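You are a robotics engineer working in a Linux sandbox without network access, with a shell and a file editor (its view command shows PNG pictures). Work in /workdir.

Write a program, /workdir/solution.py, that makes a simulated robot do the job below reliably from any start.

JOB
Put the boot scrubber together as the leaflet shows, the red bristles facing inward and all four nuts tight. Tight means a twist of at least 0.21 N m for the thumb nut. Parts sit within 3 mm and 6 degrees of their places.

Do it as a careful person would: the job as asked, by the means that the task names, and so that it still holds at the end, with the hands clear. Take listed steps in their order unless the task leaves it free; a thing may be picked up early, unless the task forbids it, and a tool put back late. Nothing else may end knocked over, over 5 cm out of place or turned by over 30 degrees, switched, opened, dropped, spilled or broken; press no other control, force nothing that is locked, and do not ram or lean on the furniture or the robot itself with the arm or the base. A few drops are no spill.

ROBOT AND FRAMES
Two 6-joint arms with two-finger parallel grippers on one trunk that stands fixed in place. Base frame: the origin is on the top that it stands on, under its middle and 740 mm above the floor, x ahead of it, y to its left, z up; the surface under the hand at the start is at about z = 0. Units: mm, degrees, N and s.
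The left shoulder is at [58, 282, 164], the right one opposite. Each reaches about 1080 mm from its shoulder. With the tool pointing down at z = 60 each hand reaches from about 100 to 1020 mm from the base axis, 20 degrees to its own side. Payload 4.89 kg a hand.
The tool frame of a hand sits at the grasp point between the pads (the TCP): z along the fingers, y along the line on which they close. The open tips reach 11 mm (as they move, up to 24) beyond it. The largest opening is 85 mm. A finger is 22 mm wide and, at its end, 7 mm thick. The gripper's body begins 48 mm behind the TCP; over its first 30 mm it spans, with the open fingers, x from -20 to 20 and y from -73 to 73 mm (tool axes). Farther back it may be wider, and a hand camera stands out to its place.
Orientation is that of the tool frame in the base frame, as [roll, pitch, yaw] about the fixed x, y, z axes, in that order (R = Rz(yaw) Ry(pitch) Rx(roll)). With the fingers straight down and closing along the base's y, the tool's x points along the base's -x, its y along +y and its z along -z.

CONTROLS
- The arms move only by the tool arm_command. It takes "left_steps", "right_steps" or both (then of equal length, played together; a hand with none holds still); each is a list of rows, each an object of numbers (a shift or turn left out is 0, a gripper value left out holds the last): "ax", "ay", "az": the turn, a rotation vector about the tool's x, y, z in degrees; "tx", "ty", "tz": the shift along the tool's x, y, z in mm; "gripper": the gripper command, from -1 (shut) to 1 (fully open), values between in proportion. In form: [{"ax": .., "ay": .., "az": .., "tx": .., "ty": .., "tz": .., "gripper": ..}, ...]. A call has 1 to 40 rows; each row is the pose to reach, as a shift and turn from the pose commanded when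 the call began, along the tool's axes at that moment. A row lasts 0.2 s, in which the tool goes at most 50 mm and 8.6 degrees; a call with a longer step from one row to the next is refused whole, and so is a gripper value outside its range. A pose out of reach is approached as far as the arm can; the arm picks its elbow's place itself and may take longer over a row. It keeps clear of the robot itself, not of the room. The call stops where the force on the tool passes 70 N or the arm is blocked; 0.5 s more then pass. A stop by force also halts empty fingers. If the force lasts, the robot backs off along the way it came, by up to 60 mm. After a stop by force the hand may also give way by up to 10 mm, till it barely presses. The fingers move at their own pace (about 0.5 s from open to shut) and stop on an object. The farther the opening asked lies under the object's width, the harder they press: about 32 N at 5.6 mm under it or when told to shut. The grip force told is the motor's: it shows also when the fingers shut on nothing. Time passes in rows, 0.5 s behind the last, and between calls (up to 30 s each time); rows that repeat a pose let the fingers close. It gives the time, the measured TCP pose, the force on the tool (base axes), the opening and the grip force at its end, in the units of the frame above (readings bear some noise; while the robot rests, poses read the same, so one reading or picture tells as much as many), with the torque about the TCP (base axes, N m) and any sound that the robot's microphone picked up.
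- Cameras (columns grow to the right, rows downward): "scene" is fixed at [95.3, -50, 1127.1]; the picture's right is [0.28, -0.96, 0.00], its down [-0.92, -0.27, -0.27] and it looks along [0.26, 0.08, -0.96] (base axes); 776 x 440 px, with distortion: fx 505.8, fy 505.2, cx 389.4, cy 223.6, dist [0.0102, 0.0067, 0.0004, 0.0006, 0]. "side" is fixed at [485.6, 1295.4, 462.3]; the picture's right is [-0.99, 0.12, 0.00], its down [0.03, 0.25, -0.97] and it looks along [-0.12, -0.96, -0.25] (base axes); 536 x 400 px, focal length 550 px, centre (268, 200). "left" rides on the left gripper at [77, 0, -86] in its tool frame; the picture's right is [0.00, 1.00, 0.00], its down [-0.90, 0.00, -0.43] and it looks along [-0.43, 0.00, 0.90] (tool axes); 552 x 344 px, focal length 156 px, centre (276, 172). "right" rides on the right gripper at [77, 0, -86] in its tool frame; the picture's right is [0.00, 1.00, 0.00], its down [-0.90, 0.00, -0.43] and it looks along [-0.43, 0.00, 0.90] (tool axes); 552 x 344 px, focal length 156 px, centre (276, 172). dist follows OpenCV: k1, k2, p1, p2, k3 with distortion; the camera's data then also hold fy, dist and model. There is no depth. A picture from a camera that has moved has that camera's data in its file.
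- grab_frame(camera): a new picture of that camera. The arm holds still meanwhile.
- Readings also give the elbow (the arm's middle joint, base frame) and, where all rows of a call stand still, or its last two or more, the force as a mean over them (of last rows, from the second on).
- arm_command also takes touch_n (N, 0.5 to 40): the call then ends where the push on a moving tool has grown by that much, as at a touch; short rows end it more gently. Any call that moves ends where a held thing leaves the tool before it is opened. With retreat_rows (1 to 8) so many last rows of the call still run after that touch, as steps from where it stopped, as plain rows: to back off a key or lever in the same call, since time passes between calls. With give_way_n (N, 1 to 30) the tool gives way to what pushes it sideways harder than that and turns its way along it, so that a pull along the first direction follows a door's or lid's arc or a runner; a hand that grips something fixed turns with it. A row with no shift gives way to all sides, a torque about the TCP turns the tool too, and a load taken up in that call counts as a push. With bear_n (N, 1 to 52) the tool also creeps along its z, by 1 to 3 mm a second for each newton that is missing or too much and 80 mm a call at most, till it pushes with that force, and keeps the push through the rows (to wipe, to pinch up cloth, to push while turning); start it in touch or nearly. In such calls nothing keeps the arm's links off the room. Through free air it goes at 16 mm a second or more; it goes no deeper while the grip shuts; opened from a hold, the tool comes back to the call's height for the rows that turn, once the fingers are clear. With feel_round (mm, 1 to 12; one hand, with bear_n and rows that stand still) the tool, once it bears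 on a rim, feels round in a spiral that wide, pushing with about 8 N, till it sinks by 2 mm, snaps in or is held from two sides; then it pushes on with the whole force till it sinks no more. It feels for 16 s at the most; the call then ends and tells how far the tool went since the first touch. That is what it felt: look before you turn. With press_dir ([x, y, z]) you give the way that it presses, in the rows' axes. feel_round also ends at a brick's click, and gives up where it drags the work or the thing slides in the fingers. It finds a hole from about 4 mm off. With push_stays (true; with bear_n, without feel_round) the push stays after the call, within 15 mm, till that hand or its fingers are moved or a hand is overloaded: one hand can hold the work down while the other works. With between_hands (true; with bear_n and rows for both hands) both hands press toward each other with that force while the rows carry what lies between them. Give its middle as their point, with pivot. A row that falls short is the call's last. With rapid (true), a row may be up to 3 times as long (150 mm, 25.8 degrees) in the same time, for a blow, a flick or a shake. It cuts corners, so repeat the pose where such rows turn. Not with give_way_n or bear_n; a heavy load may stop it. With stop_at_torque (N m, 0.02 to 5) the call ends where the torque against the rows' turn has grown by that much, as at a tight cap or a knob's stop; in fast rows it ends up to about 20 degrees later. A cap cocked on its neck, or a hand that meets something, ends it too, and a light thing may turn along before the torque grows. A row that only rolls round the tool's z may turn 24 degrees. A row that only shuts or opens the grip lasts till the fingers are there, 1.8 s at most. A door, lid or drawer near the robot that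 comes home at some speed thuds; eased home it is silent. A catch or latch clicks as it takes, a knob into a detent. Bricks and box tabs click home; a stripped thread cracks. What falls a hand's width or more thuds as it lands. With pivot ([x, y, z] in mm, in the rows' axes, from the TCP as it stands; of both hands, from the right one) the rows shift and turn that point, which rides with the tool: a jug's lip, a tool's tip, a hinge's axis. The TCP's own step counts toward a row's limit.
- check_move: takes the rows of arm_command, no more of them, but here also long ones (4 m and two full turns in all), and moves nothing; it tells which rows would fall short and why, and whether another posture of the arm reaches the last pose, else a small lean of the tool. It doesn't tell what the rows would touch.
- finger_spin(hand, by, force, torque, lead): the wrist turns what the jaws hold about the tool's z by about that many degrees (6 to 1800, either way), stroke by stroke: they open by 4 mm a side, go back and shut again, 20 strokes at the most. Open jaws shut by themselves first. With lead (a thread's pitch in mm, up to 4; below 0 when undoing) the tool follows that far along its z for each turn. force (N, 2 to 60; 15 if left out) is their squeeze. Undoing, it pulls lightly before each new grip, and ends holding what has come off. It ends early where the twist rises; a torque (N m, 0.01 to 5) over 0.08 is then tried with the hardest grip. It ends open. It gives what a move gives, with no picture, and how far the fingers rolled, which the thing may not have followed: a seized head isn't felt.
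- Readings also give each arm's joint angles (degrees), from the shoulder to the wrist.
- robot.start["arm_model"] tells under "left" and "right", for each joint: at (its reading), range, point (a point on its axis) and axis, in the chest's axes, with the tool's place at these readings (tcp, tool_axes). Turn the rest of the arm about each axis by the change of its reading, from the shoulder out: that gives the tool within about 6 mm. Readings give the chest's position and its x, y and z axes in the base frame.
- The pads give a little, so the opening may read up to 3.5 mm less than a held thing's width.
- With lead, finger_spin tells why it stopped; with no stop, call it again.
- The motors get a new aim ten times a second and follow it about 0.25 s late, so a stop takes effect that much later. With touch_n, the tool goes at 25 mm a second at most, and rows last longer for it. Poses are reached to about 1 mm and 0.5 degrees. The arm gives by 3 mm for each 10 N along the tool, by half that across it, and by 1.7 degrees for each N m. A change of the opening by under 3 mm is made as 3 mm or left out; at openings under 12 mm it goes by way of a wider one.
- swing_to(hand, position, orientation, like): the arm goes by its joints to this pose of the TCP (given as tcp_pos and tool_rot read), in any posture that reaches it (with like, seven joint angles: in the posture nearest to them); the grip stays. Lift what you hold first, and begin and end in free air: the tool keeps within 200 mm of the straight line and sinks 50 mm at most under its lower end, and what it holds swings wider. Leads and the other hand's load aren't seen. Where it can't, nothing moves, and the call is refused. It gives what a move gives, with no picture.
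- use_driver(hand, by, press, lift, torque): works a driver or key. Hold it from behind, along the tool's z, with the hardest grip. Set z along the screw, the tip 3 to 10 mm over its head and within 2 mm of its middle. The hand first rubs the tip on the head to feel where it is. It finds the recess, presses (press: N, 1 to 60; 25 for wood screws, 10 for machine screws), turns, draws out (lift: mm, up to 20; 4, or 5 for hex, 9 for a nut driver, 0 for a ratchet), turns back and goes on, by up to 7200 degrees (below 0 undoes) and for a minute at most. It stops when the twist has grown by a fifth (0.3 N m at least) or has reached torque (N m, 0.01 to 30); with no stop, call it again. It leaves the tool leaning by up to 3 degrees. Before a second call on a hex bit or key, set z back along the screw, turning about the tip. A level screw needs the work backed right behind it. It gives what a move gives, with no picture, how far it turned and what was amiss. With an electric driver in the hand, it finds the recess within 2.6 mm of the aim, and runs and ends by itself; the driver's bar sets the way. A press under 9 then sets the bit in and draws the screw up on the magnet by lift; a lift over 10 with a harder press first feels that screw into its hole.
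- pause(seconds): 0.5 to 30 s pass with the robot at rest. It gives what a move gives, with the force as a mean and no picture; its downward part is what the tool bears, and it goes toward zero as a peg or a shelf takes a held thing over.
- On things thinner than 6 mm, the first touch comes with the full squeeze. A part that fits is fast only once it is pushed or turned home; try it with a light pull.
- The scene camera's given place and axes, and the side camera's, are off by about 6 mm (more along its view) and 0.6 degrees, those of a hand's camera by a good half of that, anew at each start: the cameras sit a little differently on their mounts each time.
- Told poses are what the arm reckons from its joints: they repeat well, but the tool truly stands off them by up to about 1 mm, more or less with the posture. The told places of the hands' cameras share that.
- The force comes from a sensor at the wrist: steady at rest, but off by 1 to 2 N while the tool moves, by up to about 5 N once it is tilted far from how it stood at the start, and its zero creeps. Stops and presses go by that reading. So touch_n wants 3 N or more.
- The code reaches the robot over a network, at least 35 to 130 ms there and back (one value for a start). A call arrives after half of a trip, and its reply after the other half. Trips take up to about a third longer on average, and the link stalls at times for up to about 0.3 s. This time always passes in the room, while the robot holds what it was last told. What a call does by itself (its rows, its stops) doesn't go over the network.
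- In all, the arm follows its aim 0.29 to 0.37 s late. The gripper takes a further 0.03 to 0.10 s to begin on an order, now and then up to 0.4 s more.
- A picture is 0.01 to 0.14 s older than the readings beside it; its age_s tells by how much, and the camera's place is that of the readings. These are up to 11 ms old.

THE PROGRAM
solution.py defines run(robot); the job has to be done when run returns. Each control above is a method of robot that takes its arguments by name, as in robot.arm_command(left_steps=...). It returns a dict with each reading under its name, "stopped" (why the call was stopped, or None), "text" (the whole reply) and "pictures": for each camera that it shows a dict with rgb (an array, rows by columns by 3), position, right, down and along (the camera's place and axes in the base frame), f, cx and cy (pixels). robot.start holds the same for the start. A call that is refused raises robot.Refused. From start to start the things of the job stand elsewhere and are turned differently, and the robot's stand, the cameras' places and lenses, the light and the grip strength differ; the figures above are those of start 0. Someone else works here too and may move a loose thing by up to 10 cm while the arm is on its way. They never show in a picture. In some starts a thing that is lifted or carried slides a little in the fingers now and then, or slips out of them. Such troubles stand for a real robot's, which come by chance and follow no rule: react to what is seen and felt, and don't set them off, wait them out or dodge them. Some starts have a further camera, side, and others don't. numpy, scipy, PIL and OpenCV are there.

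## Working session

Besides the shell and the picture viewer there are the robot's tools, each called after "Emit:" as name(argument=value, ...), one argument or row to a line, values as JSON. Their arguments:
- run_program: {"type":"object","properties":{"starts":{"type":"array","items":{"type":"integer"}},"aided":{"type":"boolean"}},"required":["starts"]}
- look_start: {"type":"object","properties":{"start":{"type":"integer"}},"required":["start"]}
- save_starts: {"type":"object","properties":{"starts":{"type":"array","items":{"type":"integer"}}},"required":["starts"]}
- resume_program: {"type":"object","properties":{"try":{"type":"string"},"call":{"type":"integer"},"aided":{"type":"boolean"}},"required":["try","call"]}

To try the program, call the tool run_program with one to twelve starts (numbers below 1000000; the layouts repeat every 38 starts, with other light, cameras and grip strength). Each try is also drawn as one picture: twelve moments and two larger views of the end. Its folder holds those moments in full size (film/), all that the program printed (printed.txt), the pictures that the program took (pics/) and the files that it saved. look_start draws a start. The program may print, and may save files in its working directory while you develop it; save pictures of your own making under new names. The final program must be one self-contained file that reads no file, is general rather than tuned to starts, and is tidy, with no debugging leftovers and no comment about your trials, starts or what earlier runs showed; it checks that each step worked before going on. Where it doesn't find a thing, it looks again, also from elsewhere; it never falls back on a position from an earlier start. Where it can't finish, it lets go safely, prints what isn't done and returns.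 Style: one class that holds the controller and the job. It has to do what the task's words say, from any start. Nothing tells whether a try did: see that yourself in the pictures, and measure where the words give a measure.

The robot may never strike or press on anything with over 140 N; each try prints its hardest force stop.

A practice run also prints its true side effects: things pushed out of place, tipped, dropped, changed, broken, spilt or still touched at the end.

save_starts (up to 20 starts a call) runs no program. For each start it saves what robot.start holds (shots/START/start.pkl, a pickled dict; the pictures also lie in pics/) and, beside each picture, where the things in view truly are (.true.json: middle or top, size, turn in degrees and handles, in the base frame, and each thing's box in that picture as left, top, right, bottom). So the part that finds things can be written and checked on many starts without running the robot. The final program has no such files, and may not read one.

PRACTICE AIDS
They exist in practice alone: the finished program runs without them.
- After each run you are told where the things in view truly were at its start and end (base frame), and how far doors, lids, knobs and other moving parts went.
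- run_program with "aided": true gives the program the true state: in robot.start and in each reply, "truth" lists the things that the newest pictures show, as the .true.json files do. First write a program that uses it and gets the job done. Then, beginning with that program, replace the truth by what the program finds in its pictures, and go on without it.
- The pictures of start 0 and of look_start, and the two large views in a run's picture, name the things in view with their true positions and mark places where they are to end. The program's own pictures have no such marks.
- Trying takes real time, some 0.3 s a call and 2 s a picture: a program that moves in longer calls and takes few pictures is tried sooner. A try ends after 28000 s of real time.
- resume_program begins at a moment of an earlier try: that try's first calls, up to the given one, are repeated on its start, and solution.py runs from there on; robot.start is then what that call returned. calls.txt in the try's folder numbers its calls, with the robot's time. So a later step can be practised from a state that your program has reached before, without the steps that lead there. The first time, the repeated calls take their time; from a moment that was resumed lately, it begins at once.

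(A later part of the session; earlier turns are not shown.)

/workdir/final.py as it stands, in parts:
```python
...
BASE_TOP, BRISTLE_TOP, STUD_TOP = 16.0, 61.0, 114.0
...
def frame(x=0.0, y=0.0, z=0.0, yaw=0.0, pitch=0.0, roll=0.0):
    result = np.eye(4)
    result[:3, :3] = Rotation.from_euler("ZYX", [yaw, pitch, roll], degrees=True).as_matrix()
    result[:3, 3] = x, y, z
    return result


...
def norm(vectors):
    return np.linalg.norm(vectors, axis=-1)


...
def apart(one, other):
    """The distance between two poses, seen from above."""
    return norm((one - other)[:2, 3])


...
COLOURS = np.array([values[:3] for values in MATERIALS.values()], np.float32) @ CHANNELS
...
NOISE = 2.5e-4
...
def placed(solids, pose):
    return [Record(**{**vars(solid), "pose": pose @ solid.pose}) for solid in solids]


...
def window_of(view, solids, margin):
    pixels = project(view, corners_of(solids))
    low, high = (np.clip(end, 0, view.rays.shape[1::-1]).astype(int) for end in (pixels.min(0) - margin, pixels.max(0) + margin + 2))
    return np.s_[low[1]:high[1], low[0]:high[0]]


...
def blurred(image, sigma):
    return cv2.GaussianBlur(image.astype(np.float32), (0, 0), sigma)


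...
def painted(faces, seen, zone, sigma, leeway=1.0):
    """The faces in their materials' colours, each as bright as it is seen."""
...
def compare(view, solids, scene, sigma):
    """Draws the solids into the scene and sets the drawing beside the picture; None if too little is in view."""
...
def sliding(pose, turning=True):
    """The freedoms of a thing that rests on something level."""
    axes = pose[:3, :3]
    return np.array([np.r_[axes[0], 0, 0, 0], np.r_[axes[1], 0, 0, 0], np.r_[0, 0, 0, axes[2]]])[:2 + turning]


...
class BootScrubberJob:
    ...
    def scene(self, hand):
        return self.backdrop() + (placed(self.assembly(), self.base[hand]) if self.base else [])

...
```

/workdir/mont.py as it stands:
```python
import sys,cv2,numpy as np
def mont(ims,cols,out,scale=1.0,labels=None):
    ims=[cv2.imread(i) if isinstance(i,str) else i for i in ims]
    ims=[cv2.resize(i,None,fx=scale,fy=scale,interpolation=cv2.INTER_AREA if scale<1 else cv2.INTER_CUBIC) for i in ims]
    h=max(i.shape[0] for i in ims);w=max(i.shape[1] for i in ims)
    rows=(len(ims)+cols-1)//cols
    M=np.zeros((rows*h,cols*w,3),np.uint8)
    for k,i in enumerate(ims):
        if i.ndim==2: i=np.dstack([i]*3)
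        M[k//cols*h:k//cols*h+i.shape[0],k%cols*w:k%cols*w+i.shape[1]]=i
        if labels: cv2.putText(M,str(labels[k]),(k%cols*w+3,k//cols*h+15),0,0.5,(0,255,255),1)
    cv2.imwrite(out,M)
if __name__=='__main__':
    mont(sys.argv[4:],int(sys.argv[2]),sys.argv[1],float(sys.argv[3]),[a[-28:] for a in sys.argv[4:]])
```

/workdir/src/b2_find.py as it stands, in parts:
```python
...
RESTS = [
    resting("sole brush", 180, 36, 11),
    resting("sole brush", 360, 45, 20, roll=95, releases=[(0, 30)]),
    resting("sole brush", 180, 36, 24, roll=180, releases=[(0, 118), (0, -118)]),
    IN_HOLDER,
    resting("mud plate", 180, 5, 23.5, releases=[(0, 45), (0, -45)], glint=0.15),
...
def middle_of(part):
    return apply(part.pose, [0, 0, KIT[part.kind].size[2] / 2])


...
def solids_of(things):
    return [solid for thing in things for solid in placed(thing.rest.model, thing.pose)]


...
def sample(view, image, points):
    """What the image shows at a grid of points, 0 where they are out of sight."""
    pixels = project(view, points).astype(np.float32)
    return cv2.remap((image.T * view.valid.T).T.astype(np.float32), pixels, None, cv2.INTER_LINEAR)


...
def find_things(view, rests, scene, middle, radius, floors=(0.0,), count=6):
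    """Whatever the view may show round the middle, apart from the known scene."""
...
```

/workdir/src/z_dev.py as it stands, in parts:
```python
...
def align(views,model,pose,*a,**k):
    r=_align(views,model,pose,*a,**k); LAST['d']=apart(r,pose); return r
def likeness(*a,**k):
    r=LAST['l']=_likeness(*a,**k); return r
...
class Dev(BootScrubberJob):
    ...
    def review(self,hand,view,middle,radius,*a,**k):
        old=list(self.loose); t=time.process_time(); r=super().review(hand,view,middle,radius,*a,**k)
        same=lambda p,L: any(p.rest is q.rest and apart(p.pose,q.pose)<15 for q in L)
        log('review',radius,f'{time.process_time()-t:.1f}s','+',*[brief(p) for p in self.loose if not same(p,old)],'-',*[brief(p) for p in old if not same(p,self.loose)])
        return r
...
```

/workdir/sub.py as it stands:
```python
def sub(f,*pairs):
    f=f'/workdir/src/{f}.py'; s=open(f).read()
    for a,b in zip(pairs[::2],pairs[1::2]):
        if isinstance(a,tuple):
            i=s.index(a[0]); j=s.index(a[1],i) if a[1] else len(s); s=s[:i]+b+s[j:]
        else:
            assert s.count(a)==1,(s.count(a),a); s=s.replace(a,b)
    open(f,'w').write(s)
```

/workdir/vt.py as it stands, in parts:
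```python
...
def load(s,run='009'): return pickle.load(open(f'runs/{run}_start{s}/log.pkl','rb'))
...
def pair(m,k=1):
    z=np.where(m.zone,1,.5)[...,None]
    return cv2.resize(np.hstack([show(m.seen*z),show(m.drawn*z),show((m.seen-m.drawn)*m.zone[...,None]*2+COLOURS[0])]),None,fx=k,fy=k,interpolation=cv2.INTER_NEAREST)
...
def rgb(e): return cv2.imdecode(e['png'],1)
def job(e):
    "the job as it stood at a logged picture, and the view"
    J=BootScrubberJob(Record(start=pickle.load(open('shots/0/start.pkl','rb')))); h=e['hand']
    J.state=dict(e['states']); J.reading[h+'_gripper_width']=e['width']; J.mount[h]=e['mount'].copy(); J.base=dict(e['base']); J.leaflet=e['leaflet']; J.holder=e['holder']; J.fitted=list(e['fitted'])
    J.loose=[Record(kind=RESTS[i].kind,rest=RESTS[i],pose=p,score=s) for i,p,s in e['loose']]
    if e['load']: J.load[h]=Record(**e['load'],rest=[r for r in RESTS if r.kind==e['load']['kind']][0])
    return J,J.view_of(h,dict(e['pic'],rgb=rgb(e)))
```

```bash
cd /workdir && N=18 W=110 python ev.py 018 | grep -v "heard: thud$"
```

```text
== 018_start39
23 159 TEXT 2 (L hand): the held thing L the tool;
23 159 SHORT [-0.4 -0.2 0 0 0 0.1] [330 242 104 81]
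23 159 INSERT L (0,58)
28 224 TEXT heard: thud | 5 (L hand): the held thing L the tool;
28 224 SHORT [-10 -58.5 -1 -38.6 -0.2 2.3] [345 350 130 -30]
28 224 SET_ASIDE L
34 304 set_aside L -> True
35 324 INSPECT L <sol0 [447 270 22] 167 0.61> -12.68 -> None
44 409 set_aside L -> True
53 510 set_aside L -> True
61 573 DROPPED mud plate 20 [506 237 109 -90 0 20]
63 601 INSPECT L <mud4 [578 194 47] -4 0.70> -3.85 -> None
65 643 PICK L <mud4 [519 182 26] 92 0.70> (0,-106) [520 125 123 92] w 12.0 direct None
67 664 SHOWS L <> [523.1 188 0 89.6] 3.50 True d 5.0 like -12.24
67 664 PICK L <mud4 [523 188 26] 90 0.87> (0,-106) [522 131 123 -91] w 23.2 direct None
69 701 PICK R <mud4 [516 207 26] 91 0.70> (0,-106) [518 150 123 -89] w 12.0 direct None
71 731 SHOWS L <> [521.8 212.1 0 91.3] 3.50 True d 4.7 like -14.80
71 731 PICK L <mud4 [522 212 26] 91 0.85> (0,-106) [523 139 123 -89 -10 0] w 22.8 direct None
141 2246 END 3 cpu 1288
== 018_start44
38 326 DROPPED mud plate base [382 70 189 83]
40 352 INSPECT L <mud4 [387 143 47] 69 0.70> 68.99 -> None
41 369 INSPECT L <mud4 [455 115 36] 162 0.62> -18.13 -> None
42 389 INSPECT L <mud4 [642 132 26] 0 0.51> 0.00 -> None
43 400 PICK L <mud4 [545 42 26] 90 0.57> (0,-106) [530 97 142 105] w 84.8 direct None
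44 415 INSPECT L <mud4 [446 246 26] 77 0.52> 77.09 -> None
46 433 SHOWS L <> [387.5 225.3 0 93 ] 3.50 True d 10.9 like -14.48
46 433 PICK L <mud4 [387 225 26] 93 0.60> (0,-106) [387 225 123 93] w 22.8 direct None
48 456 SHOWS L <> [391.8 228.4 0 93.2] 3.50 True d 6.8 like -5.73
48 456 PICK L <mud4 [392 228 26] 93 0.65> (0,-106) [392 228 122 -87] w 13.2 direct None
49 474 INSPECT R <mud4 [392 228 26] 93 0.65> -86.78 -> None
50 488 INSPECT R <mud4 [545 42 26] 90 0.57> 0.00 -> None
52 528 INSPECT L <mud4 [530 22 26] 90 0.61> 89.76 -> None
56 619 SHOWS L <> [442.2 170.9 8 2.9] 3.50 True d 4.8 like -0.03
56 619 PICK L <mud4 [442 171 34] 3 0.70> (0,-106) [461 172 131 3] w 23.2 direct None
57 625 INSPECT L <mud4 [442 171 34] 3 0.70> 2.87 -> None
59 650 SHOWS L <> [392.2 184.1 0 71.7] 3.50 True d 12.3 like -11.15
121 1958 END 3 cpu 1204
== 018_start51
34 249 set_aside L -> True
42 321 DROPPED mud plate free [320 250 164 -88 0 8]
47 401 hand_over L -> R
63 556 set_aside L -> True
66 580 DROPPED sleeve base [485 56 187 -10]
72 653 set_aside L -> True
81 731 set_aside L -> True
87 778 INSPECT R <sid8 [387 -223 18] 178 0.95> -1.69 -> None
95 841 DROPPED side brush base [338 -82 165 -3]
97 893 TEXT 1 (R hand): the force on the tool passed its limit at 97 N (the readings are from after the stop);
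97 893 SHORT [1.2 0.8 38.9 0.6 0.7 2.3] [327 -44 92 98]
99 917 SHOWS R <> [331.9 -26.4 63.9 6.7] 3.50 True d 3.2 like 0.04
99 917 PICK R <sid8 [323 -35 77] 7 0.69> (-87,0) [363 -64 195 19 9 19] w 62.4 direct None
104 1101 set_aside L -> True
122 1375 DROPPED nut 40 [501 -402 82 0 0 40]
128 1446 set_aside R -> True
137 1591 set_aside R -> True
146 1747 END 14 cpu 360
== 018_start52
34 248 set_aside L -> True
42 313 DROPPED mud plate base [474 11 189 79]
57 486 DROPPED sleeve base [336 124 188 -48]
63 554 set_aside L -> True
81 704 DROPPED side brush free [470 -175 140 46 0 8]
97 892 SHORT [-1.5 -4.9 -6.3 0 -0.2 0.8] [357 -11 176 146]
112 993 set_aside R -> True
115 1020 DROPPED nut base [405 154 162 -90]
117 1054 INSPECT L <thu13 [387 62 31] 0 0.55> 0.00 -> None
118 1072 INSPECT L <thu11 [517 23 71] 0 0.63> 15.00 -> None
144 1449 INSPECT R <thu13 [329 71 71] 0 0.50> 0.00 -> None
163 1721 END 13 cpu 629
```

```bash
cd /workdir && cat > t18.py <<'E'
from vt import *
ims=[];lab=[]
def wh(v,solids,sc):
    m=compare(v,solids,sc,1.0); wo=painted(m.scene_faces,m.seen,m.zone,1.0,leeway=5); return [round(1e4*float(((m.seen-x)[m.zone]**2).mean())) for x in (m.drawn,wo)]
L=load(52,'018'); c=np.array([386,78,71.]); n=0
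for i in range(115,len(L)):
    e=L[i]
    if norm((e['pic']['position']-c)[:2])>150 or n>3: continue
    n+=1; J,v=job(e); r=RESTS[11]; sc=J.scene(e['hand']); p0=frame(*c[:2],61); p=align([v],r.model,p0,sliding(p0,False),sc,(2,1.4,1,1,1))
    f=find_things(v,[r],sc,J.base['left'][:3,3],215,(61,),count=3)
    print(i,e['tag'],round(apart(p,p0),1),round(likeness(v,placed(r.model,p),sc),2),wh(v,placed(r.model,p),sc),[(middle_of(x).round(),round(float(x.score),2)) for x in f])
    if n<3: ims.append(pair(compare(v,placed(r.model,p),sc,1),3))
mont(ims,2,'v/a.png',1.0)
for run,s,I in (('016',39,(42,45)),('016',44,(39,41)),('018',39,(61,63,65)),('018',44,(38,40,44))):
  L=load(s,run)
  for i in I:
    e=L[i]; e['loose']=[]; J,v=job(e); J.review(e['hand'],v,v.told[:3,3],200,'mud plate'); print(run,s,i,[('S' if x.rest.upright else 'F',middle_of(x).round(),round(float(x.score),2),wh(v,solids_of([x]),J.scene(e['hand']))[1]) for x in J.loose if 'mud' in x.kind][:4])
E
python t18.py 2>&1 | tail -16 | sed 's/array//g; s/[.],/,/g; s/  */ /g'
```

```text
115 search 2.7 0.4 [70, 117] [(([508, -82, 71.]), 0.51)]
116 inspect 4.0 0.11 [57, 64] [(([517, 23, 71.]), 0.65)]
Traceback (most recent call last):
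 File "/workdir/t18.py", line 11, in <module>
 print(i,e['tag'],round(apart(p,p0),1),round(likeness(v,placed(r.model,p),sc),2),wh(v,placed(r.model,p),sc),[(middle_of(x).round(),round(float(x.score),2)) for x in f])
 ~~^^^^^^^^^^^^^^^^^^^^^^^^
 File "/workdir/t18.py", line 4, in wh
 m=compare(v,solids,sc,1.0); wo=painted(m.scene_faces,m.seen,m.zone,1.0,leeway=5); return [round(1e4*float(((m.seen-x)[m.zone]**2).mean())) for x in (m.drawn,wo)]
 ^^^^^^^^^^^^^
AttributeError: 'NoneType' object has no attribute 'scene_faces'
```

View /workdir/v/a.png

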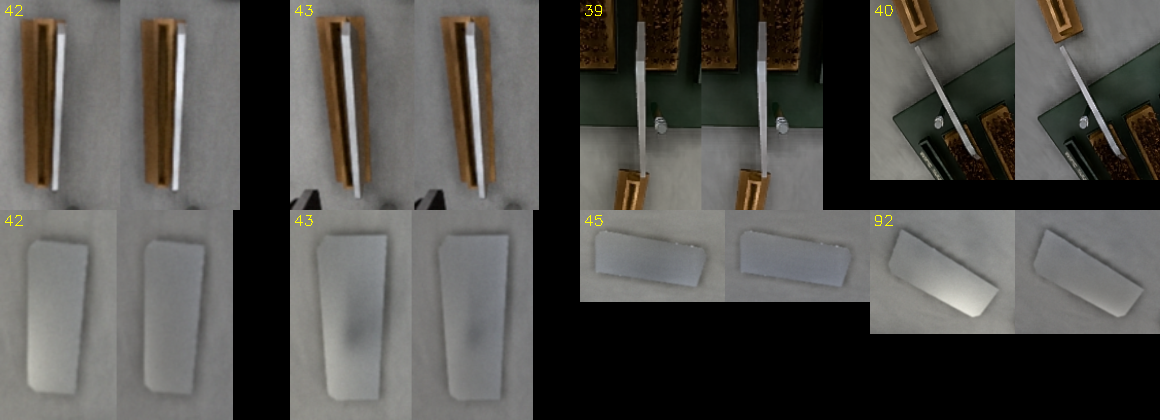

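```bash
cd /workdir && sed -i 's/or n>3: continue/or n>1: continue/; s/if n<3: ims.append(pair(compare(v,placed(r.model,p),sc,1),3))/w=window_of(v,placed(r.model,p),22); ims.append(cv2.resize(rgb(e)[w][...,::-1],(220,220))); print([t["tilt"] for t in e["truth"] if norm(t["centre"]-c)<9])/' t18.py; python t18.py 2>&1 | tail -16 | sed 's/array//g; s/[.],/,/g; s/  */ /g'
```

```text
115 search 2.7 0.4 [70, 117] [(([508, -82, 71.]), 0.51)]
[89]
116 inspect 4.0 0.11 [57, 64] [(([517, 23, 71.]), 0.65)]
[89]
016 39 42 [('S', ([494, 236, 34.]), 0.96, 590)]
016 39 45 [('S', ([494, 237, 47.]), 0.96, 685)]
016 44 39 [('S', ([383, 71, 47.]), 0.76, 252)]
016 44 41 [('S', ([395, 77, 36.]), 0.7, 275)]
018 39 61 [('S', ([578, 194, 47.]), 0.7, 88)]
018 39 63 [('S', ([518, 165, 34.]), 0.7, 392), ('S', ([484, 382, 47.]), 0.7, 73)]
018 39 65 [('S', ([525, 204, 34.]), 0.93, 533), ('F', ([583, 196, 24.]), 0.59, 96)]
018 44 38 [('S', ([387, 143, 47.]), 0.7, 183), ('S', ([455, 115, 36.]), 0.62, 36)]
018 44 40 [('S', ([642, 132, 26.]), 0.53, 17)]
018 44 44 [('S', ([395, 233, 47.]), 0.65, 86)]
```

View /workdir/v/a.png

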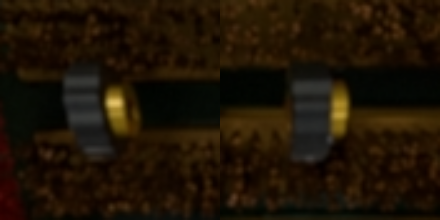

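```bash
cd /workdir && cat > t18.py <<'E'
from vt import *
ims=[];lab=[]
for s,I,c,yaw in ((39,(61,62,63,65),(536,227,6),-89),(44,(38,39,44,45),(393,275,3),82)):
    L=load(s,'018')
    for i in I:
        e=L[i]; J,v=job(e); r=RESTS[5]; sc=J.scene(e['hand']); o=[]
        for fl in (0,8,21):
            p0=frame(*c[:2],fl,yaw)@r.pose; p=align([v],r.model,p0,sliding(p0),sc,(4,3,3,2,1.4,1,1)); o+=[likeness(v,placed(r.model,p),sc),likeness(v,placed(r.model,p),sc,**r.leeway)]
        f=sorted(find_things(v,[r],sc,np.array(c,float),170,(0,8,21),count=3),key=lambda x:-x.score)
        print(s,i,e['tag'][:4],np.array(o),[(middle_of(x).round(),round(float(x.score),2)) for x in f[:1]])
        w=window_of(v,placed(r.model,p0),14); im=rgb(e)[w][...,::-1]; k=min(140/im.shape[1],170/im.shape[0]); ims.append(cv2.resize(im,None,fx=k,fy=k)); lab.append(i)
mont(ims,8,'v/a.png',1.0,lab)
E
python t18.py 2>&1 | tail | sed 's/array//g; s/[.],/,/g; s/  */ /g'
```

```text
39 61 sear [-0. -0.06 0.23 0.02 0.92 0.76] [(([535, 226, 24.]), 0.76)]
39 62 insp [ 0.1 -0.12 0.65 -0.1 0.88 0.64] []
39 63 insp [ 0.01 -0.02 0.42 0.13 0.9 0.69] []
39 65 insp [ 0.16 -0.05 0.57 0.17 0.88 0.58] []
44 38 sear [ 0.03 -0.09 0.53 -0.08 0.68 0. ] [(([403, 233, 24.]), 0.48)]
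44 39 insp [ 0.03 -0.03 0.64 0.06 0.69 0.09] []
44 44 insp [ 0.02 -0.01 0.69 0.05 0.7 0.07] []
44 45 pick [ 0.05 -0.05 0.65 0.05 0.71 0.13] [(([400, 276, 11.]), 0.42)]
```

View /workdir/v/a.png

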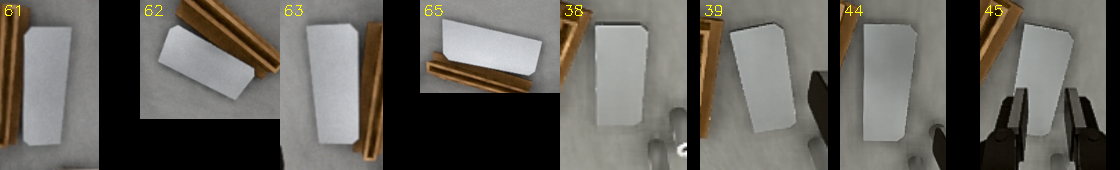

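```bash
cd /workdir && python - <<'E'
from sub import sub
sub('b_vision','noise=NOISE, sheen=0.0):','noise=NOISE, sheen=0.0, cap=10.0):',
'''    noise: the contrast that is too weak to count; sheen: the share of smooth differences that is overlooked.
''','''    noise: the contrast that is too weak to count; sheen: the share of smooth differences that is overlooked;
    cap: the most that one pixel counts.
''',
'error = (match.seen - drawing) * match.zone[..., None]','error = capped(match.seen - drawing, cap) * match.zone[..., None]',
'def grown(','''def capped(differences, cap):
    return differences / np.hypot(1, norm(differences) / cap)[..., None]


def grown(''',
'sigmas=(3, 2, 1.4, 1, 1, 1), mount=None):','sigmas=(3, 2, 1.4, 1, 1, 1), mount=None, cap=10.0):',
'''            trust = 1 / np.hypot(1, norm(error) / (2.5 * np.sqrt((error ** 2).sum(1).mean())))
''','''            trust = 1 / np.hypot(1, norm(error) / min(cap, 2.5 * np.sqrt((error ** 2).sum(1).mean())))
            trust /= 1 + (np.hypot(norm(down), norm(right)) * sigma / cap) ** 4 * 100
''')
sub('b2_find','sheen=0.85,','sheen=0.85, cap=0.08,',
'releases=[(0, 45), (0, -45)], glint=0.15)','releases=[(0, 45), (0, -45)], noise=25 * NOISE)',
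', stencils=[])',', stencils={})',
('def stencils(rest):','        reach = int'),'''def stencils(rest, ground):
    """How the thing looks from straight above on a ground of this brightness, for each of its turns."""
    if ground not in rest.stencils:
''',
('            pattern = blurred(COLOURS','def sample('),'''            pattern = blurred((COLOURS[faces // 3] - ground * COLOURS[0]) * np.isfinite(depth)[..., None], 0.8)
            pattern = (pattern - pattern[zone].mean(0) * (rest.size[0] < 100)) * zone[..., None]
            rest.stencils.setdefault(ground, []).append((yaw, pattern / np.linalg.norm(pattern), zone.astype(np.float32)))
    return rest.stencils[ground]


''',
('def guesses(','    steps = np'),'''def guesses(view, new, rest, middle, radius, floor, count):
    """The poses at which the new part of the picture, laid flat, looks most like the thing."""
    ground = 0.25 if floor > BASE_TOP else 1.0
    news = capped(view.image - ground * COLOURS[0], rest.leeway.get("cap", 10.0) / ground ** 2) * new[..., None]
''',
'in stencils(rest)])','in stencils(rest, ground)])',
'yaw = rest.stencils[scores','yaw = stencils(rest, ground)[scores',
('    news = view.image - COLOURS[0]\n','    found = []'),'''    new = np.isinf(depth) | (norm(blurred(view.image - COLOURS[faces // 3], 1.5)) > 0.3)
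''','guesses(view, news, rest, middle, radius, floor, count):\n            pose','guesses(view, new, rest, middle, radius, floor, count):\n            pose',
'else (2, 1.4, 1, 1, 1))','else (2, 1.4, 1, 1, 1), cap=rest.leeway.get("cap", 10.0))')
E
sed -i 's/sc,(4,3,3,2,1.4,1,1))/sc,(4,3,3,2,1.4,1,1),cap=.08)/' t18.py; python t18.py 2>&1 | tail -8 | sed 's/array//g; s/[.],/,/g; s/  */ /g'
```

```text
39 61 sear [ 0.11 0.36 0.75 0.15 0.89 -0.26] []
39 62 insp [ 0.2 0.01 0.8 -0.16 0.87 -0.21] []
39 63 insp [ 0.1 0.1 0.8 0.17 0.87 -0.27] []
39 65 insp [ 0.29 0.28 0.82 0.14 0.85 -0.36] []
44 38 sear [ 0.11 0.04 0.64 -0.14 0.64 -0.19] []
44 39 insp [ 0.12 0.01 0.64 -0.34 0.69 -0.46] []
44 44 insp [ 0.1 0.08 0.73 -0.33 0.72 -0.65] []
44 45 pick [ 0.15 0.08 0.75 -0.19 0.75 -0.37] []
```

```bash
cd /workdir && ls && wc -l src/* && cat mk.sh && git log --oneline 2>/dev/null | head
```

```text
__pycache__
cal0.pkl
cal9.pkl
ev.py
final.py
g1.py
g2.py
g3.py
g4.py
geo.py
kin0.py
lib0.py
mk.sh
mock.py
mont.py
old
pics
plan.py
runs
shots
solution.py
src
st.py
start0
sub.py
t1.py
t10.py
t11.py
t12.py
t13.py
t14.py
t15.py
t16.py
t17.py
t18.py
t19.py
t2.py
t20.py
t21.py
t22.py
t3.py
t4.py
t5.py
t6.py
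t7.py
t8.py
t9.py
tplan.py
tr.py
v
vt.py
  213 src/a_head.py
  190 src/b2_find.py
  261 src/b_vision.py
  196 src/c_class.py
  105 src/d_plan.py
   91 src/e_job0.py
  201 src/e_look.py
  269 src/f_job.py
   16 src/x_drop.py
   83 src/z_dev.py
   23 src/z_dev0.py
 1648 total
#!/bin/sh
# mk.sh final | dev [NOSPIN] [extra file]
cd /workdir
cat src/a_head.py src/b_vision.py src/b2_find.py src/c_class.py src/d_plan.py src/e_look.py src/f_job.py > final.py
if [ "$1" = final ]; then cp final.py solution.py; else (cat final.py; echo "NOSPIN=${2:-0}"; cat src/z_dev.py $3) > solution.py; fi
python -m py_compile solution.py && wc -l final.py
```

```bash
cd /workdir && cat src/a_head.py src/b_vision.py
```

```text
"""Assembles the boot scrubber: sole brushes, mud plate, sleeves, side brushes, thumb nuts.

A tool "state" is [x, y, z, heading, lean, roll]; with the three angles at 0 the fingers point
down and the hand camera is on the robot's side. A "frame" is a 4 x 4 pose. A part's frame has
its origin in the middle of its underside, x along its length and z up. Units: mm, degrees, N.
"""
import itertools
from types import SimpleNamespace as Record

import cv2
import numpy as np
from scipy import ndimage
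from scipy.optimize import least_squares
from scipy.spatial.transform import Rotation

# The robot. The right arm is the mirror image of the left one.
SIDE = {"left": 1, "right": -1}
SHOULDER, SHOULDER_SWEEP = np.array([60.0, 420.0, 164.0]), 219.0
UPPER_ARM, FOREARM, WRIST_OFFSET, WRIST_LINK, HAND_LENGTH = 425.0, 392.0, 134.0, 100.0, 242.0
CAMERA = np.array([77.0, 0.0, -86.0])
PARK = np.array([200.0, 860.0, 230.0, 0.0, 0.0, 0.0])
LOOKOUTS = np.array([[350, 620, 260, -90, 0, 0], [380, 370, 260, -90, 0, 0], [330, 100, 260, -90, 0, 0]], float)
WIDE_OPEN = 85.0
OVER_PARTS, OVER_STUDS, SAG, HOVER = 66.0, 142.0, 13.0, 30.0
UP = np.array([0.0, 0.0, 1.0])

# The kit, in the leaflet's order. size: the part's box; seats: x, y, z and turn in the frame of the
# base, whose origin is under the middle pocket; period: the turn after which it fits again; entry: the
# height of its underside where it first meets the base; proud: how high it may seem to sit when it is in.
BASE_TOP, BRISTLE_TOP, STUD_TOP = 16.0, 61.0, 114.0
STUDS = [(100, -58), (100, 58), (-100, 58), (-100, -58)]
KIT = {
    "sole brush": Record(size=(130, 36, 45), round=False, period=180, entry=25.0, proud=3.0,
                         seats=[(0, y, BASE_TOP, 0) for y in (58, -58, 0)]),
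    "mud plate": Record(size=(140, 5, 52), round=False, period=180, entry=36.0, proud=6.0,
                        seats=[(0, -106, BASE_TOP, 0)]),
    "spacer sleeve": Record(size=(22, 22, 46), round=True, period=15, entry=STUD_TOP, proud=14.0,
                            seats=[(x, y, BASE_TOP, 0) for x, y in STUDS]),
    "side brush": Record(size=(160, 54, 36), round=False, period=360, entry=STUD_TOP, proud=4.0,
                         seats=[(87, 0, 62, 90), (-87, 0, 62, -90)]),
    "thumb nut": Record(size=(33, 33, 19), round=True, period=15, entry=STUD_TOP, proud=3.0,
                        seats=[(x, y, 105.5, 0) for x, y in STUDS]),
}
HOLDER_FLOOR = 6.0
BENCH_MIDDLE, BENCH_HALF = np.array([310.0, 50.0]), np.array([420.0, 790.0])
SEARCH_SPOTS = np.array(list(itertools.product((110, 340, 560), (-640, -430, -220, 0, 220, 430, 640), [0])), float)
NUT_PITCH, NUT_RUN, NUT_TORQUE = 1.25, 7.5, 0.36
LEAFLET_SIZE, LEAFLET_LEAN = (420.0, 297.0), 27.0


def frame(x=0.0, y=0.0, z=0.0, yaw=0.0, pitch=0.0, roll=0.0):
    result = np.eye(4)
    result[:3, :3] = Rotation.from_euler("ZYX", [yaw, pitch, roll], degrees=True).as_matrix()
    result[:3, 3] = x, y, z
    return result


def apply(pose, points):
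    return np.asarray(points, float) @ pose[:3, :3].T + pose[:3, 3]


def yaw_of(pose):
    return np.degrees(np.arctan2(pose[1, 0], pose[0, 0]))


def wrap(angle, period=360.0):
    return (angle + period / 2) % period - period / 2


def norm(vectors):
    return np.linalg.norm(vectors, axis=-1)


def unit(vectors):
    return vectors / np.maximum(norm(vectors), 1e-9)[..., None]


def tool_axes(states):
    angles = np.asarray(states)[..., 3:] * [1, -1, 1]
    return Rotation.from_euler("ZYX", angles, degrees=True).as_matrix() * [-1, 1, -1]


def tool_frame(states):
    states = np.asarray(states, float)
    result = np.zeros(states.shape[:-1] + (4, 4)) + np.eye(4)
    result[..., :3, :3], result[..., :3, 3] = tool_axes(states), states[..., :3]
    return result


def state_of(tools):
    angles = Rotation.from_matrix(tools[..., :3, :3] * [-1, 1, -1]).as_euler("ZYX", degrees=True)
    return np.concatenate([tools[..., :3, 3], angles * [1, -1, 1]], -1)


def tilt_of(pose):
    return np.degrees(np.arccos(min(pose[2, 2], 1.0)))


def apart(one, other):
    """The distance between two poses, seen from above."""
    return norm((one - other)[:2, 3])


def other_hand(hand):
    return "left" if hand == "right" else "right"


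def mirrored(states, hand):
    side = SIDE[hand]
    return np.asarray(states, float) * [1, side, 1, side, 1, side]


def raised(state, by):
    return state + np.array([0, 0, by, 0, 0, 0])


def backed(states, by):
    """The states drawn back along the fingers."""
    result = np.array(states, float)
    result[..., :3] -= by * tool_axes(result)[..., 2]
    return result


def tip_reach(opening):
    """How far the fingertips stand out beyond the TCP."""
    return np.sqrt(57.5 ** 2 - (opening / 2 - 5.5) ** 2) - 33.0


def hand_balls(opening):
    """Balls (x, y, z, radius) in the tool frame that cover the fingers, gripper, camera and wrist."""
    half, tip = opening / 2, tip_reach(opening)
    finger = [(half + 3.7, tip - 4, 4), (half + 3.7, tip - 13, 4), (half + 5, tip - 23, 5.5),
              (half + 9, tip - 34, 8), (half + 18, tip - 46, 10), (half + 22, tip - 58, 11), (half / 2 + 38, -70, 14)]
    balls = [(x, side * y, z, r) for y, z, r in finger for x in (-8, 0, 8) for side in (-1, 1)]
    balls += [(0, 0, z, 42) for z in (-100, -140, -190, -245)]
    balls += [(55, 0, -105, 14), (84, -8, -100, 20), (84, 8, -100, 20)]
    return np.array(balls, float)


def load_balls(load):
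    """Small balls in the tool frame along the edges and the underside of a held part."""
    if load is None:
        return np.zeros((0, 4))
    length, width, height = KIT[load.kind].size
    xs, ys = (np.linspace(2 - side / 2, side / 2 - 2, side // 12 + 2) for side in (length, width))
    points = [*itertools.product(xs, ys, [2]), *itertools.product(xs[[0, -1]], ys[[0, -1]], [height - 2])]
    return np.c_[apply(load.held, points), np.full(len(points), 2.0)]


def carried(states, balls):
    """Where the middle of each ball is in each state."""
    return states[:, :3] + np.einsum("nij,kj->kni", tool_axes(states), balls[:, :3])


def lowest(states, balls):
    return (carried(states, balls)[..., 2] - balls[:, 3:]).min(0)


def holding_states(pose, held, step):
    """The states in which a part, held like this, has the pose, turned about the vertical by multiples of step."""
    states = state_of(pose @ np.linalg.inv(held)) + np.outer(np.arange(-360, 361, step), [0, 0, 0, 1, 0, 0])
    states[:, :3] = pose[:3, 3] - tool_axes(states) @ held[:3, 3]
    return states[np.abs(states[:, 3]) < 290]


def segment_distance(points, start, end):
    along = end - start
    share = np.clip(((points - start) * along).sum(-1) / (along * along).sum(-1), 0, 1)
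    return norm(points - start - share[..., None] * along)


def sampled(waypoints, step, turn):
    """States along the waypoints, without the first, at most step mm and turn degrees apart."""
    states = []
    for a, b in zip(waypoints[:-1], waypoints[1:]):
        count = int(np.ceil(max(norm((b - a)[:3]) / step, np.abs(b - a)[3:].sum() / turn) - 1e-6))
        states += [a + (b - a) * (i + 1) / count for i in range(count)]
    return np.array(states or [waypoints[-1]])


def effort(waypoints):
    steps = np.diff(waypoints, axis=0)
    return (np.maximum(norm(steps[:, :3]), 5.6 * np.abs(steps[:, 3:]).sum(1)) + 0.2 * norm(steps[:, :3])).sum()


def arm_links(hand, states):
    """The arm's posture for each state, mirrored onto the left arm."""
    states = mirrored(states, hand)
    axes = tool_axes(states)
    wrist = states[:, :3] - HAND_LENGTH * axes[..., 2]
    out = wrist - SHOULDER
    radius = np.maximum(norm(out[:, :2]), WRIST_OFFSET)
    pan = np.arctan2(out[:, 1], out[:, 0]) + np.arcsin(WRIST_OFFSET / radius)
    ahead = np.c_[np.cos(pan), np.sin(pan), 0 * pan]
    inward = np.cross(ahead, UP)
    link = unit(np.cross(inward, axes[..., 2]))
    knee = wrist - WRIST_LINK * link
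    far, high = ((knee - SHOULDER) * ahead).sum(1), knee[:, 2] - SHOULDER[2]
    bend = np.arccos(np.clip((far ** 2 + high ** 2 - UPPER_ARM ** 2 - FOREARM ** 2)
                             / (2 * UPPER_ARM * FOREARM), -1, 1))
    lift = np.arctan2(far, high) - np.arctan2(FOREARM * np.sin(bend), UPPER_ARM + FOREARM * np.cos(bend))
    elbow = SHOULDER + UPPER_ARM * (np.sin(lift)[:, None] * ahead + np.cos(lift)[:, None] * UP)
    twist = np.degrees(np.arctan2(-(link * axes[..., 1]).sum(1), -(link * axes[..., 0]).sum(1)))
    unwound = states[:, 3] - np.degrees(pan)
    twist = unwound + wrap(twist - unwound)
    fixed = np.zeros_like(wrist)
    foot = fixed + SHOULDER * [1, 1, 0]
    trunk = [(foot, foot + 188 * UP, 65), (foot, foot + 34 * UP, 84),
             (fixed + SHOULDER, SHOULDER + 166 * inward, 61), (SHOULDER + 138 * inward, elbow + 138 * inward, 73),
             (fixed, fixed + 55 * UP, 38), (fixed + [-5, 0, 107], fixed + [-110, 0, 107], 20),
             (fixed + [-23, 0, 100], fixed + [-152, 0, 700], 22)]
    slack = np.min([170 - np.abs(twist), 3 * (159 - np.degrees(bend)), np.degrees(bend) - 12], axis=0)
    return Record(knee=knee, inward=inward, trunk=trunk, slack=slack)


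# ------------------------------------------------------------------------ seeing
# Things are found by drawing their models into a hand camera's view and shifting them until the
# drawing agrees with the picture. Colours are relative to the grey of the bench.

# Material: red, green, blue, and how much darker and brighter than that it may look.
MATERIALS = {
    "bench": (1, 1, 1, 0.7, 1.2), "green": (0.25, 0.37, 0.29, 0.2, 1.6), "print": (0.85, 0.86, 0.76, 0.7, 1.6),
    "mirror": (1.1, 1.1, 1.1, 0.1, 2.3), "steel": (1.26, 1.26, 1.3, 0.65, 2.4), "dark": (0.22, 0.21, 0.2, 0.1, 2.2),
    "wood": (1.2, 0.84, 0.41, 0.35, 1.6), "brown": (0.42, 0.24, 0.1, 0.3, 1.6), "red": (0.85, 0.15, 0.12, 0.3, 1.7),
    "brass": (1.36, 1.09, 0.4, 0.4, 1.8), "paper": (1.5, 1.45, 1.35, 0.5, 1.8), "shade": (0.9, 0.9, 0.9, 0.6, 1.1),
}
# Red, green and blue are compared as brightness and two hues; brightness varies most and counts least.
CHANNELS = np.array([[0.2, 0.7, 0.45], [0.2, 0.0, -0.9], [0.2, -0.7, 0.45]], np.float32)
COLOURS = np.array([values[:3] for values in MATERIALS.values()], np.float32) @ CHANNELS
GAINS = np.array([values[3:] for values in MATERIALS.values()])
NOISE = 2.5e-4
TRACE, FAINT, LIKELY, CLEAR = 0.22, 0.4, 0.55, 0.7


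def box(material, length, width, bottom, top, x=0.0, y=0.0, is_round=False, pitch=0.0):
    return Record(material=list(MATERIALS).index(material), pose=frame(x, y, (bottom + top) / 2, pitch=pitch),
                  half=np.array([length, width, top - bottom]) / 2, round=is_round)


def rod(material, diameter, bottom, top, x=0.0, y=0.0):
    return box(material, diameter, diameter, bottom, top, x, y, True)


MODELS = {
    "base": [box("green", 249, 224, 0, 14, y=-20.5), box("green", 150, 14, 14, 35, y=-106),
             box("print", 112, 10, 15, 16, y=-123)]
            + [rod("steel", 7.2, STUD_TOP - 3, STUD_TOP, x, y) for x, y in STUDS],
    "holder": [box("wood", 160, 40, 0, 6), box("wood", 152, 16, 6, 24), box("brown", 142, 7, 23, 24.1)],
    "leaflet": [box("paper", 2, LEAFLET_SIZE[0], 0, LEAFLET_SIZE[1])],
    "sole brush": [box("wood", 130, 36, 0, 21), box("brown", 124, 31, 21, 42)],
    "mud plate": [box("mirror", 140, 5, 0, 44), box("mirror", 124, 5, 44, 51), box("steel", 124, 4.9, 51, 52)]
                 + [box("mirror", 11.2, 5, 38.4, 49.6, x, pitch=45) for x in (-62, 62)],
    "spacer sleeve": [rod("mirror", 22, 0.5, 45.5), rod("steel", 21.8, 0, 46), rod("mirror", 11, -0.1, 46.1),
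                      rod("dark", 7, -0.2, 46.2)],
    "side brush": [box("wood", 160, 28, 0, 36, y=-13), box("red", 152, 25, 2, 34, y=13.5)]
                  + [rod("dark", 9.5, -0.1, 36.1, x, -13) for x in (-58, 58)],
    "thumb nut": [rod("dark", 32, 6.5, 18.5), rod("brass", 15, 0.1, 19), rod("brass", 19, 0, 6.5), rod("dark", 8, -0.1, 19.1)],
}
CORNERS = np.array(list(itertools.product((-1, 1), repeat=3)))


def placed(solids, pose):
    return [Record(**{**vars(solid), "pose": pose @ solid.pose}) for solid in solids]


def arm_solids(hand, state):
    """Rods that cover the foot, shoulder and upper arm, and the stand."""
    solids = []
    for start, end, radius in arm_links(hand, state[None]).trunk:
        start, end = (point[0] * [1, SIDE[hand], 1] for point in (start, end))
        pose = frame(*start)
        pose[:3, :3] = Rotation.align_vectors([end - start], [UP])[0].as_matrix()
        solids += placed([rod("dark", 2 * radius, -0.4 * radius, norm(end - start) + 0.6 * radius)], pose)
    return solids


def nudged(pose, change):
    """The pose shifted by change[:3] and turned by change[3:], both along its own axes."""
    step = frame(*change[:3])
    step[:3, :3] = Rotation.from_rotvec(change[3:], degrees=True).as_matrix()
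    return pose @ step


def camera_of(view):
    return nudged(view.told, view.mount)


def project(view, points):
    local = apply(np.linalg.inv(camera_of(view)), points)
    return local[..., :2] / np.maximum(local[..., 2:], 5) * view.focal + view.centre


def corners_of(solids):
    return np.concatenate([apply(solid.pose, CORNERS * solid.half) for solid in solids])


def window_of(view, solids, margin):
    pixels = project(view, corners_of(solids))
    low, high = (np.clip(end, 0, view.rays.shape[1::-1]).astype(int) for end in (pixels.min(0) - margin, pixels.max(0) + margin + 2))
    return np.s_[low[1]:high[1], low[0]:high[0]]


def cast(view, solids, window=np.s_[0:, 0:]):
    """For each pixel of the window: the depth of the nearest solid and which face of which material it shows."""
    camera = camera_of(view)
    depth = np.zeros(view.rays.shape[:2], np.float32)
    depth[window] = np.inf
    face = np.zeros(depth.shape, np.uint8)
    for solid in solids:
        patch = window_of(view, [solid], 1)
        inside = depth[patch] > 0
        local = np.linalg.inv(solid.pose) @ camera
        eye, rays = local[:3, 3] / solid.half, view.rays[patch][inside] @ local[:3, :3].T / solid.half + 1e-12
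        middle, reach = -eye / rays, 1 / np.abs(rays)
        if solid.round:
            square = rays[:, 0] ** 2 + rays[:, 1] ** 2
            middle[:, 0] = middle[:, 1] = -rays[:, :2] @ eye[:2] / square
            spread = middle[:, 0] ** 2 - (eye[:2] @ eye[:2] - 1) / square
            reach[:, 0] = reach[:, 1] = np.sign(spread) * np.sqrt(np.abs(spread))
        entry = (middle - reach).max(1)
        hit = (entry > 0) & (entry < np.minimum((middle + reach).min(1), depth[patch][inside]))
        inside[inside] = hit
        depth[patch][inside] = entry[hit]
        face[patch][inside] = 3 * solid.material + (middle - reach)[hit].argmax(1)
    return depth[window], face[window]


def blurred(image, sigma):
    return cv2.GaussianBlur(image.astype(np.float32), (0, 0), sigma)


def capped(differences, cap):
    return differences / np.hypot(1, norm(differences) / cap)[..., None]


def grown(mask, by):
    disc = cv2.getStructuringElement(cv2.MORPH_ELLIPSE, (2 * int(by) + 1,) * 2)
    return cv2.dilate(mask.astype(np.uint8), disc) > 0


def make_view(picture, mount, tool, opening, body, scene):
    """A picture made ready for measuring: without the robot, and evenly lit like a grey bench."""
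    height, width = picture["rgb"].shape[:2]
    told = frame(*picture["position"])
    told[:3, :3] = Rotation.from_matrix(np.array([picture[key] for key in ("right", "down", "along")]).T).as_matrix()
    view = Record(told=told, mount=mount, tool=tool, focal=picture["f"], centre=np.array([picture["cx"], picture["cy"]]) - 0.5)
    pixels = np.dstack(np.meshgrid(np.arange(width), np.arange(height)))
    dither = pixels @ np.array([[0.7549, 0.4142], [0.5698, 0.7321]]) % 1 - 0.5
    view.rays = np.dstack([(pixels + dither - view.centre) / view.focal, np.ones((height, width))])

    tip = tip_reach(opening)
    gripper = [box("dark", 42, 160, -130, -46)]
    for side in (-1, 1):
        gripper += [box("dark", 24, 15, tip - 40, tip + 1, y=side * (opening / 2 + 7.5)),
                    box("dark", 42, 45 + opening / 4, -60, tip - 35, y=side * (25 + 3 * opening / 8))]
    hidden = np.isfinite(cast(view, placed(gripper, tool) + body)[0])
    view.valid = ~hidden

    camera = camera_of(view)
    rays = view.rays @ camera[:3, :3].T
    ground = camera[:2, 3] + rays[..., :2] * camera[2, 3] / np.maximum(-rays[..., 2:], 0.01)
    bench = ~grown(hidden | np.isfinite(cast(view, scene)[0]), 3) & on_bench(ground)
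    bench |= bench.sum() < 500
    rgb = picture["rgb"].astype(np.float32) + 1
    smooth = blurred(rgb, 1.5)
    light = smooth.mean(-1)
    bench &= light > 0.55 * np.percentile(light[bench], 75)
    tint = np.median((smooth / light[..., None])[bench], axis=0)
    bench &= norm(smooth / light[..., None] - tint) < 0.09
    level = np.median(light[bench])
    for sigma, tolerance in ((25, 0.6), (9, 0.3)):
        even = bench & (np.abs(np.log(light / level)) < tolerance)
        level = (blurred(light * even, sigma) + 0.03 * level) / (blurred(even, sigma) + 0.03)
    view.image = (rgb / tint / level[..., None]).astype(np.float32) @ CHANNELS
    return view


def painted(faces, seen, zone, sigma, leeway=1.0):
    """The faces in their materials' colours, each as bright as it is seen."""
    present = np.unique(faces)
    cover = np.array([blurred(faces == face, np.hypot(sigma, 0.6)) for face in present])
    material = present // 3 % len(MATERIALS)
    colours, shares = COLOURS[material], cover[:, zone]
    gains = np.linalg.solve(shares @ shares.T * (colours @ colours.T) + 0.01 * np.eye(len(present)),
                            (shares @ seen[zone] * colours).sum(1) + 0.01)
    gains = np.clip(gains, GAINS[material, 0] / leeway, GAINS[material, 1] * leeway)
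    return np.tensordot(cover, colours * gains[:, None], (0, 0))


def compare(view, solids, scene, sigma):
    """Draws the solids into the scene and sets the drawing beside the picture; None if too little is in view."""
    window = window_of(view, solids, 3 * sigma + 4)
    (depth, faces), (scene_depth, scene_faces) = cast(view, solids, window), cast(view, scene, window)
    own = depth < scene_depth
    if min(own.shape) < 5 or (own & view.valid[window]).sum() < 25:
        return None
    zone = grown(own, 2 * sigma + 1) & ~grown(~view.valid[window], sigma)
    if not zone.any():
        return None
    seen = blurred(view.image[window], sigma)
    drawn = painted(np.where(own, faces + 3 * len(MATERIALS), scene_faces), seen, zone, sigma)
    nearest = ndimage.distance_transform_edt(~own, return_distances=False, return_indices=True)
    depth = ndimage.minimum_filter(depth[tuple(nearest)], 3)
    pixels = project(view, corners_of(solids))
    framed = np.prod(np.ptp(np.clip(pixels, 0, view.rays.shape[1::-1]), axis=0) / np.ptp(pixels, axis=0))
    return Record(seen=seen, drawn=drawn, zone=zone, scene_faces=scene_faces,
                  points=(view.rays[window] * depth[..., None])[zone], shown=view.valid[window][own].mean() * framed)


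def in_sight(view, solids):
    """Which share of the solids is in the picture and not behind the robot."""
    match = compare(view, solids, [], 1.0)
    return match.shown if match else 0.0


def likeness(view, solids, scene, noise=NOISE, sheen=0.0, cap=10.0):
    """Which share of the picture's difference from the known scene the solids explain (1 at best).

    noise: the contrast that is too weak to count; sheen: the share of smooth differences that is overlooked;
    cap: the most that one pixel counts.
    """
    match = compare(view, solids, scene, 1.0)
    if match is None:
        return 0.0

    def misfit(drawing):
        error = capped(match.seen - drawing, cap) * match.zone[..., None]
        smooth = blurred(error, 3)[match.zone] / blurred(match.zone, 3)[match.zone, None]
        return ((error[match.zone] - sheen * smooth) ** 2).mean() + noise

    without = painted(match.scene_faces, match.seen, match.zone, 1.0, leeway=5)
    return (1 - misfit(match.drawn) / misfit(without)) * min(1.0, 0.4 + match.shown)


def align(views, model, pose, freedoms, scene=(), sigmas=(3, 2, 1.4, 1, 1, 1), mount=None, cap=10.0):
    """The pose at which the model agrees best with the views.

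    freedoms: rows of shifts and turns along the pose's axes that it may make. A camera mount that
    the views share is corrected along with the pose if it is given.
    """
    count = len(freedoms)
    for sigma in sigmas:
        slopes, errors = [], []
        for view in views:
            match = compare(view, placed(model, pose), scene, sigma)
            if match is None:
                continue
            down, right = (slope[match.zone] for slope in np.gradient(match.drawn, axis=(0, 1)))
            x, y, z = match.points.T[..., None]
            pull = np.dstack([right, down, -(right * x + down * y) / z]) * (view.focal / z)[..., None]
            to_model = np.linalg.inv(pose) @ camera_of(view)
            push = -pull @ to_model[:3, :3].T
            slope = np.dstack([push, np.radians(np.cross(apply(to_model, match.points)[:, None], push))]) @ freedoms.T
            if mount is not None:
                slope = np.dstack([slope, pull, np.radians(np.cross(match.points[:, None], pull))])
            error = (match.seen - match.drawn)[match.zone]
            trust = 1 / np.hypot(1, norm(error) / min(cap, 2.5 * np.sqrt((error ** 2).sum(1).mean())))
            trust /= 1 + (np.hypot(norm(down), norm(right)) * sigma / cap) ** 4 * 100
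            slopes.append((slope * trust[:, None, None]).reshape(-1, slope.shape[-1]))
            errors.append((error * trust[:, None]).ravel())
        if not slopes:
            break
        slopes, errors = np.concatenate(slopes), np.concatenate(errors)
        change = np.linalg.solve(slopes.T @ slopes + 1e-4 * np.eye(slopes.shape[1]), slopes.T @ errors)
        pose = nudged(pose, np.clip(change[:count], -8, 8) @ freedoms)
        if mount is not None:
            mount += change[count:]
    return pose


def sliding(pose, turning=True):
    """The freedoms of a thing that rests on something level."""
    axes = pose[:3, :3]
    return np.array([np.r_[axes[0], 0, 0, 0], np.r_[axes[1], 0, 0, 0], np.r_[0, 0, 0, axes[2]]])[:2 + turning]
```

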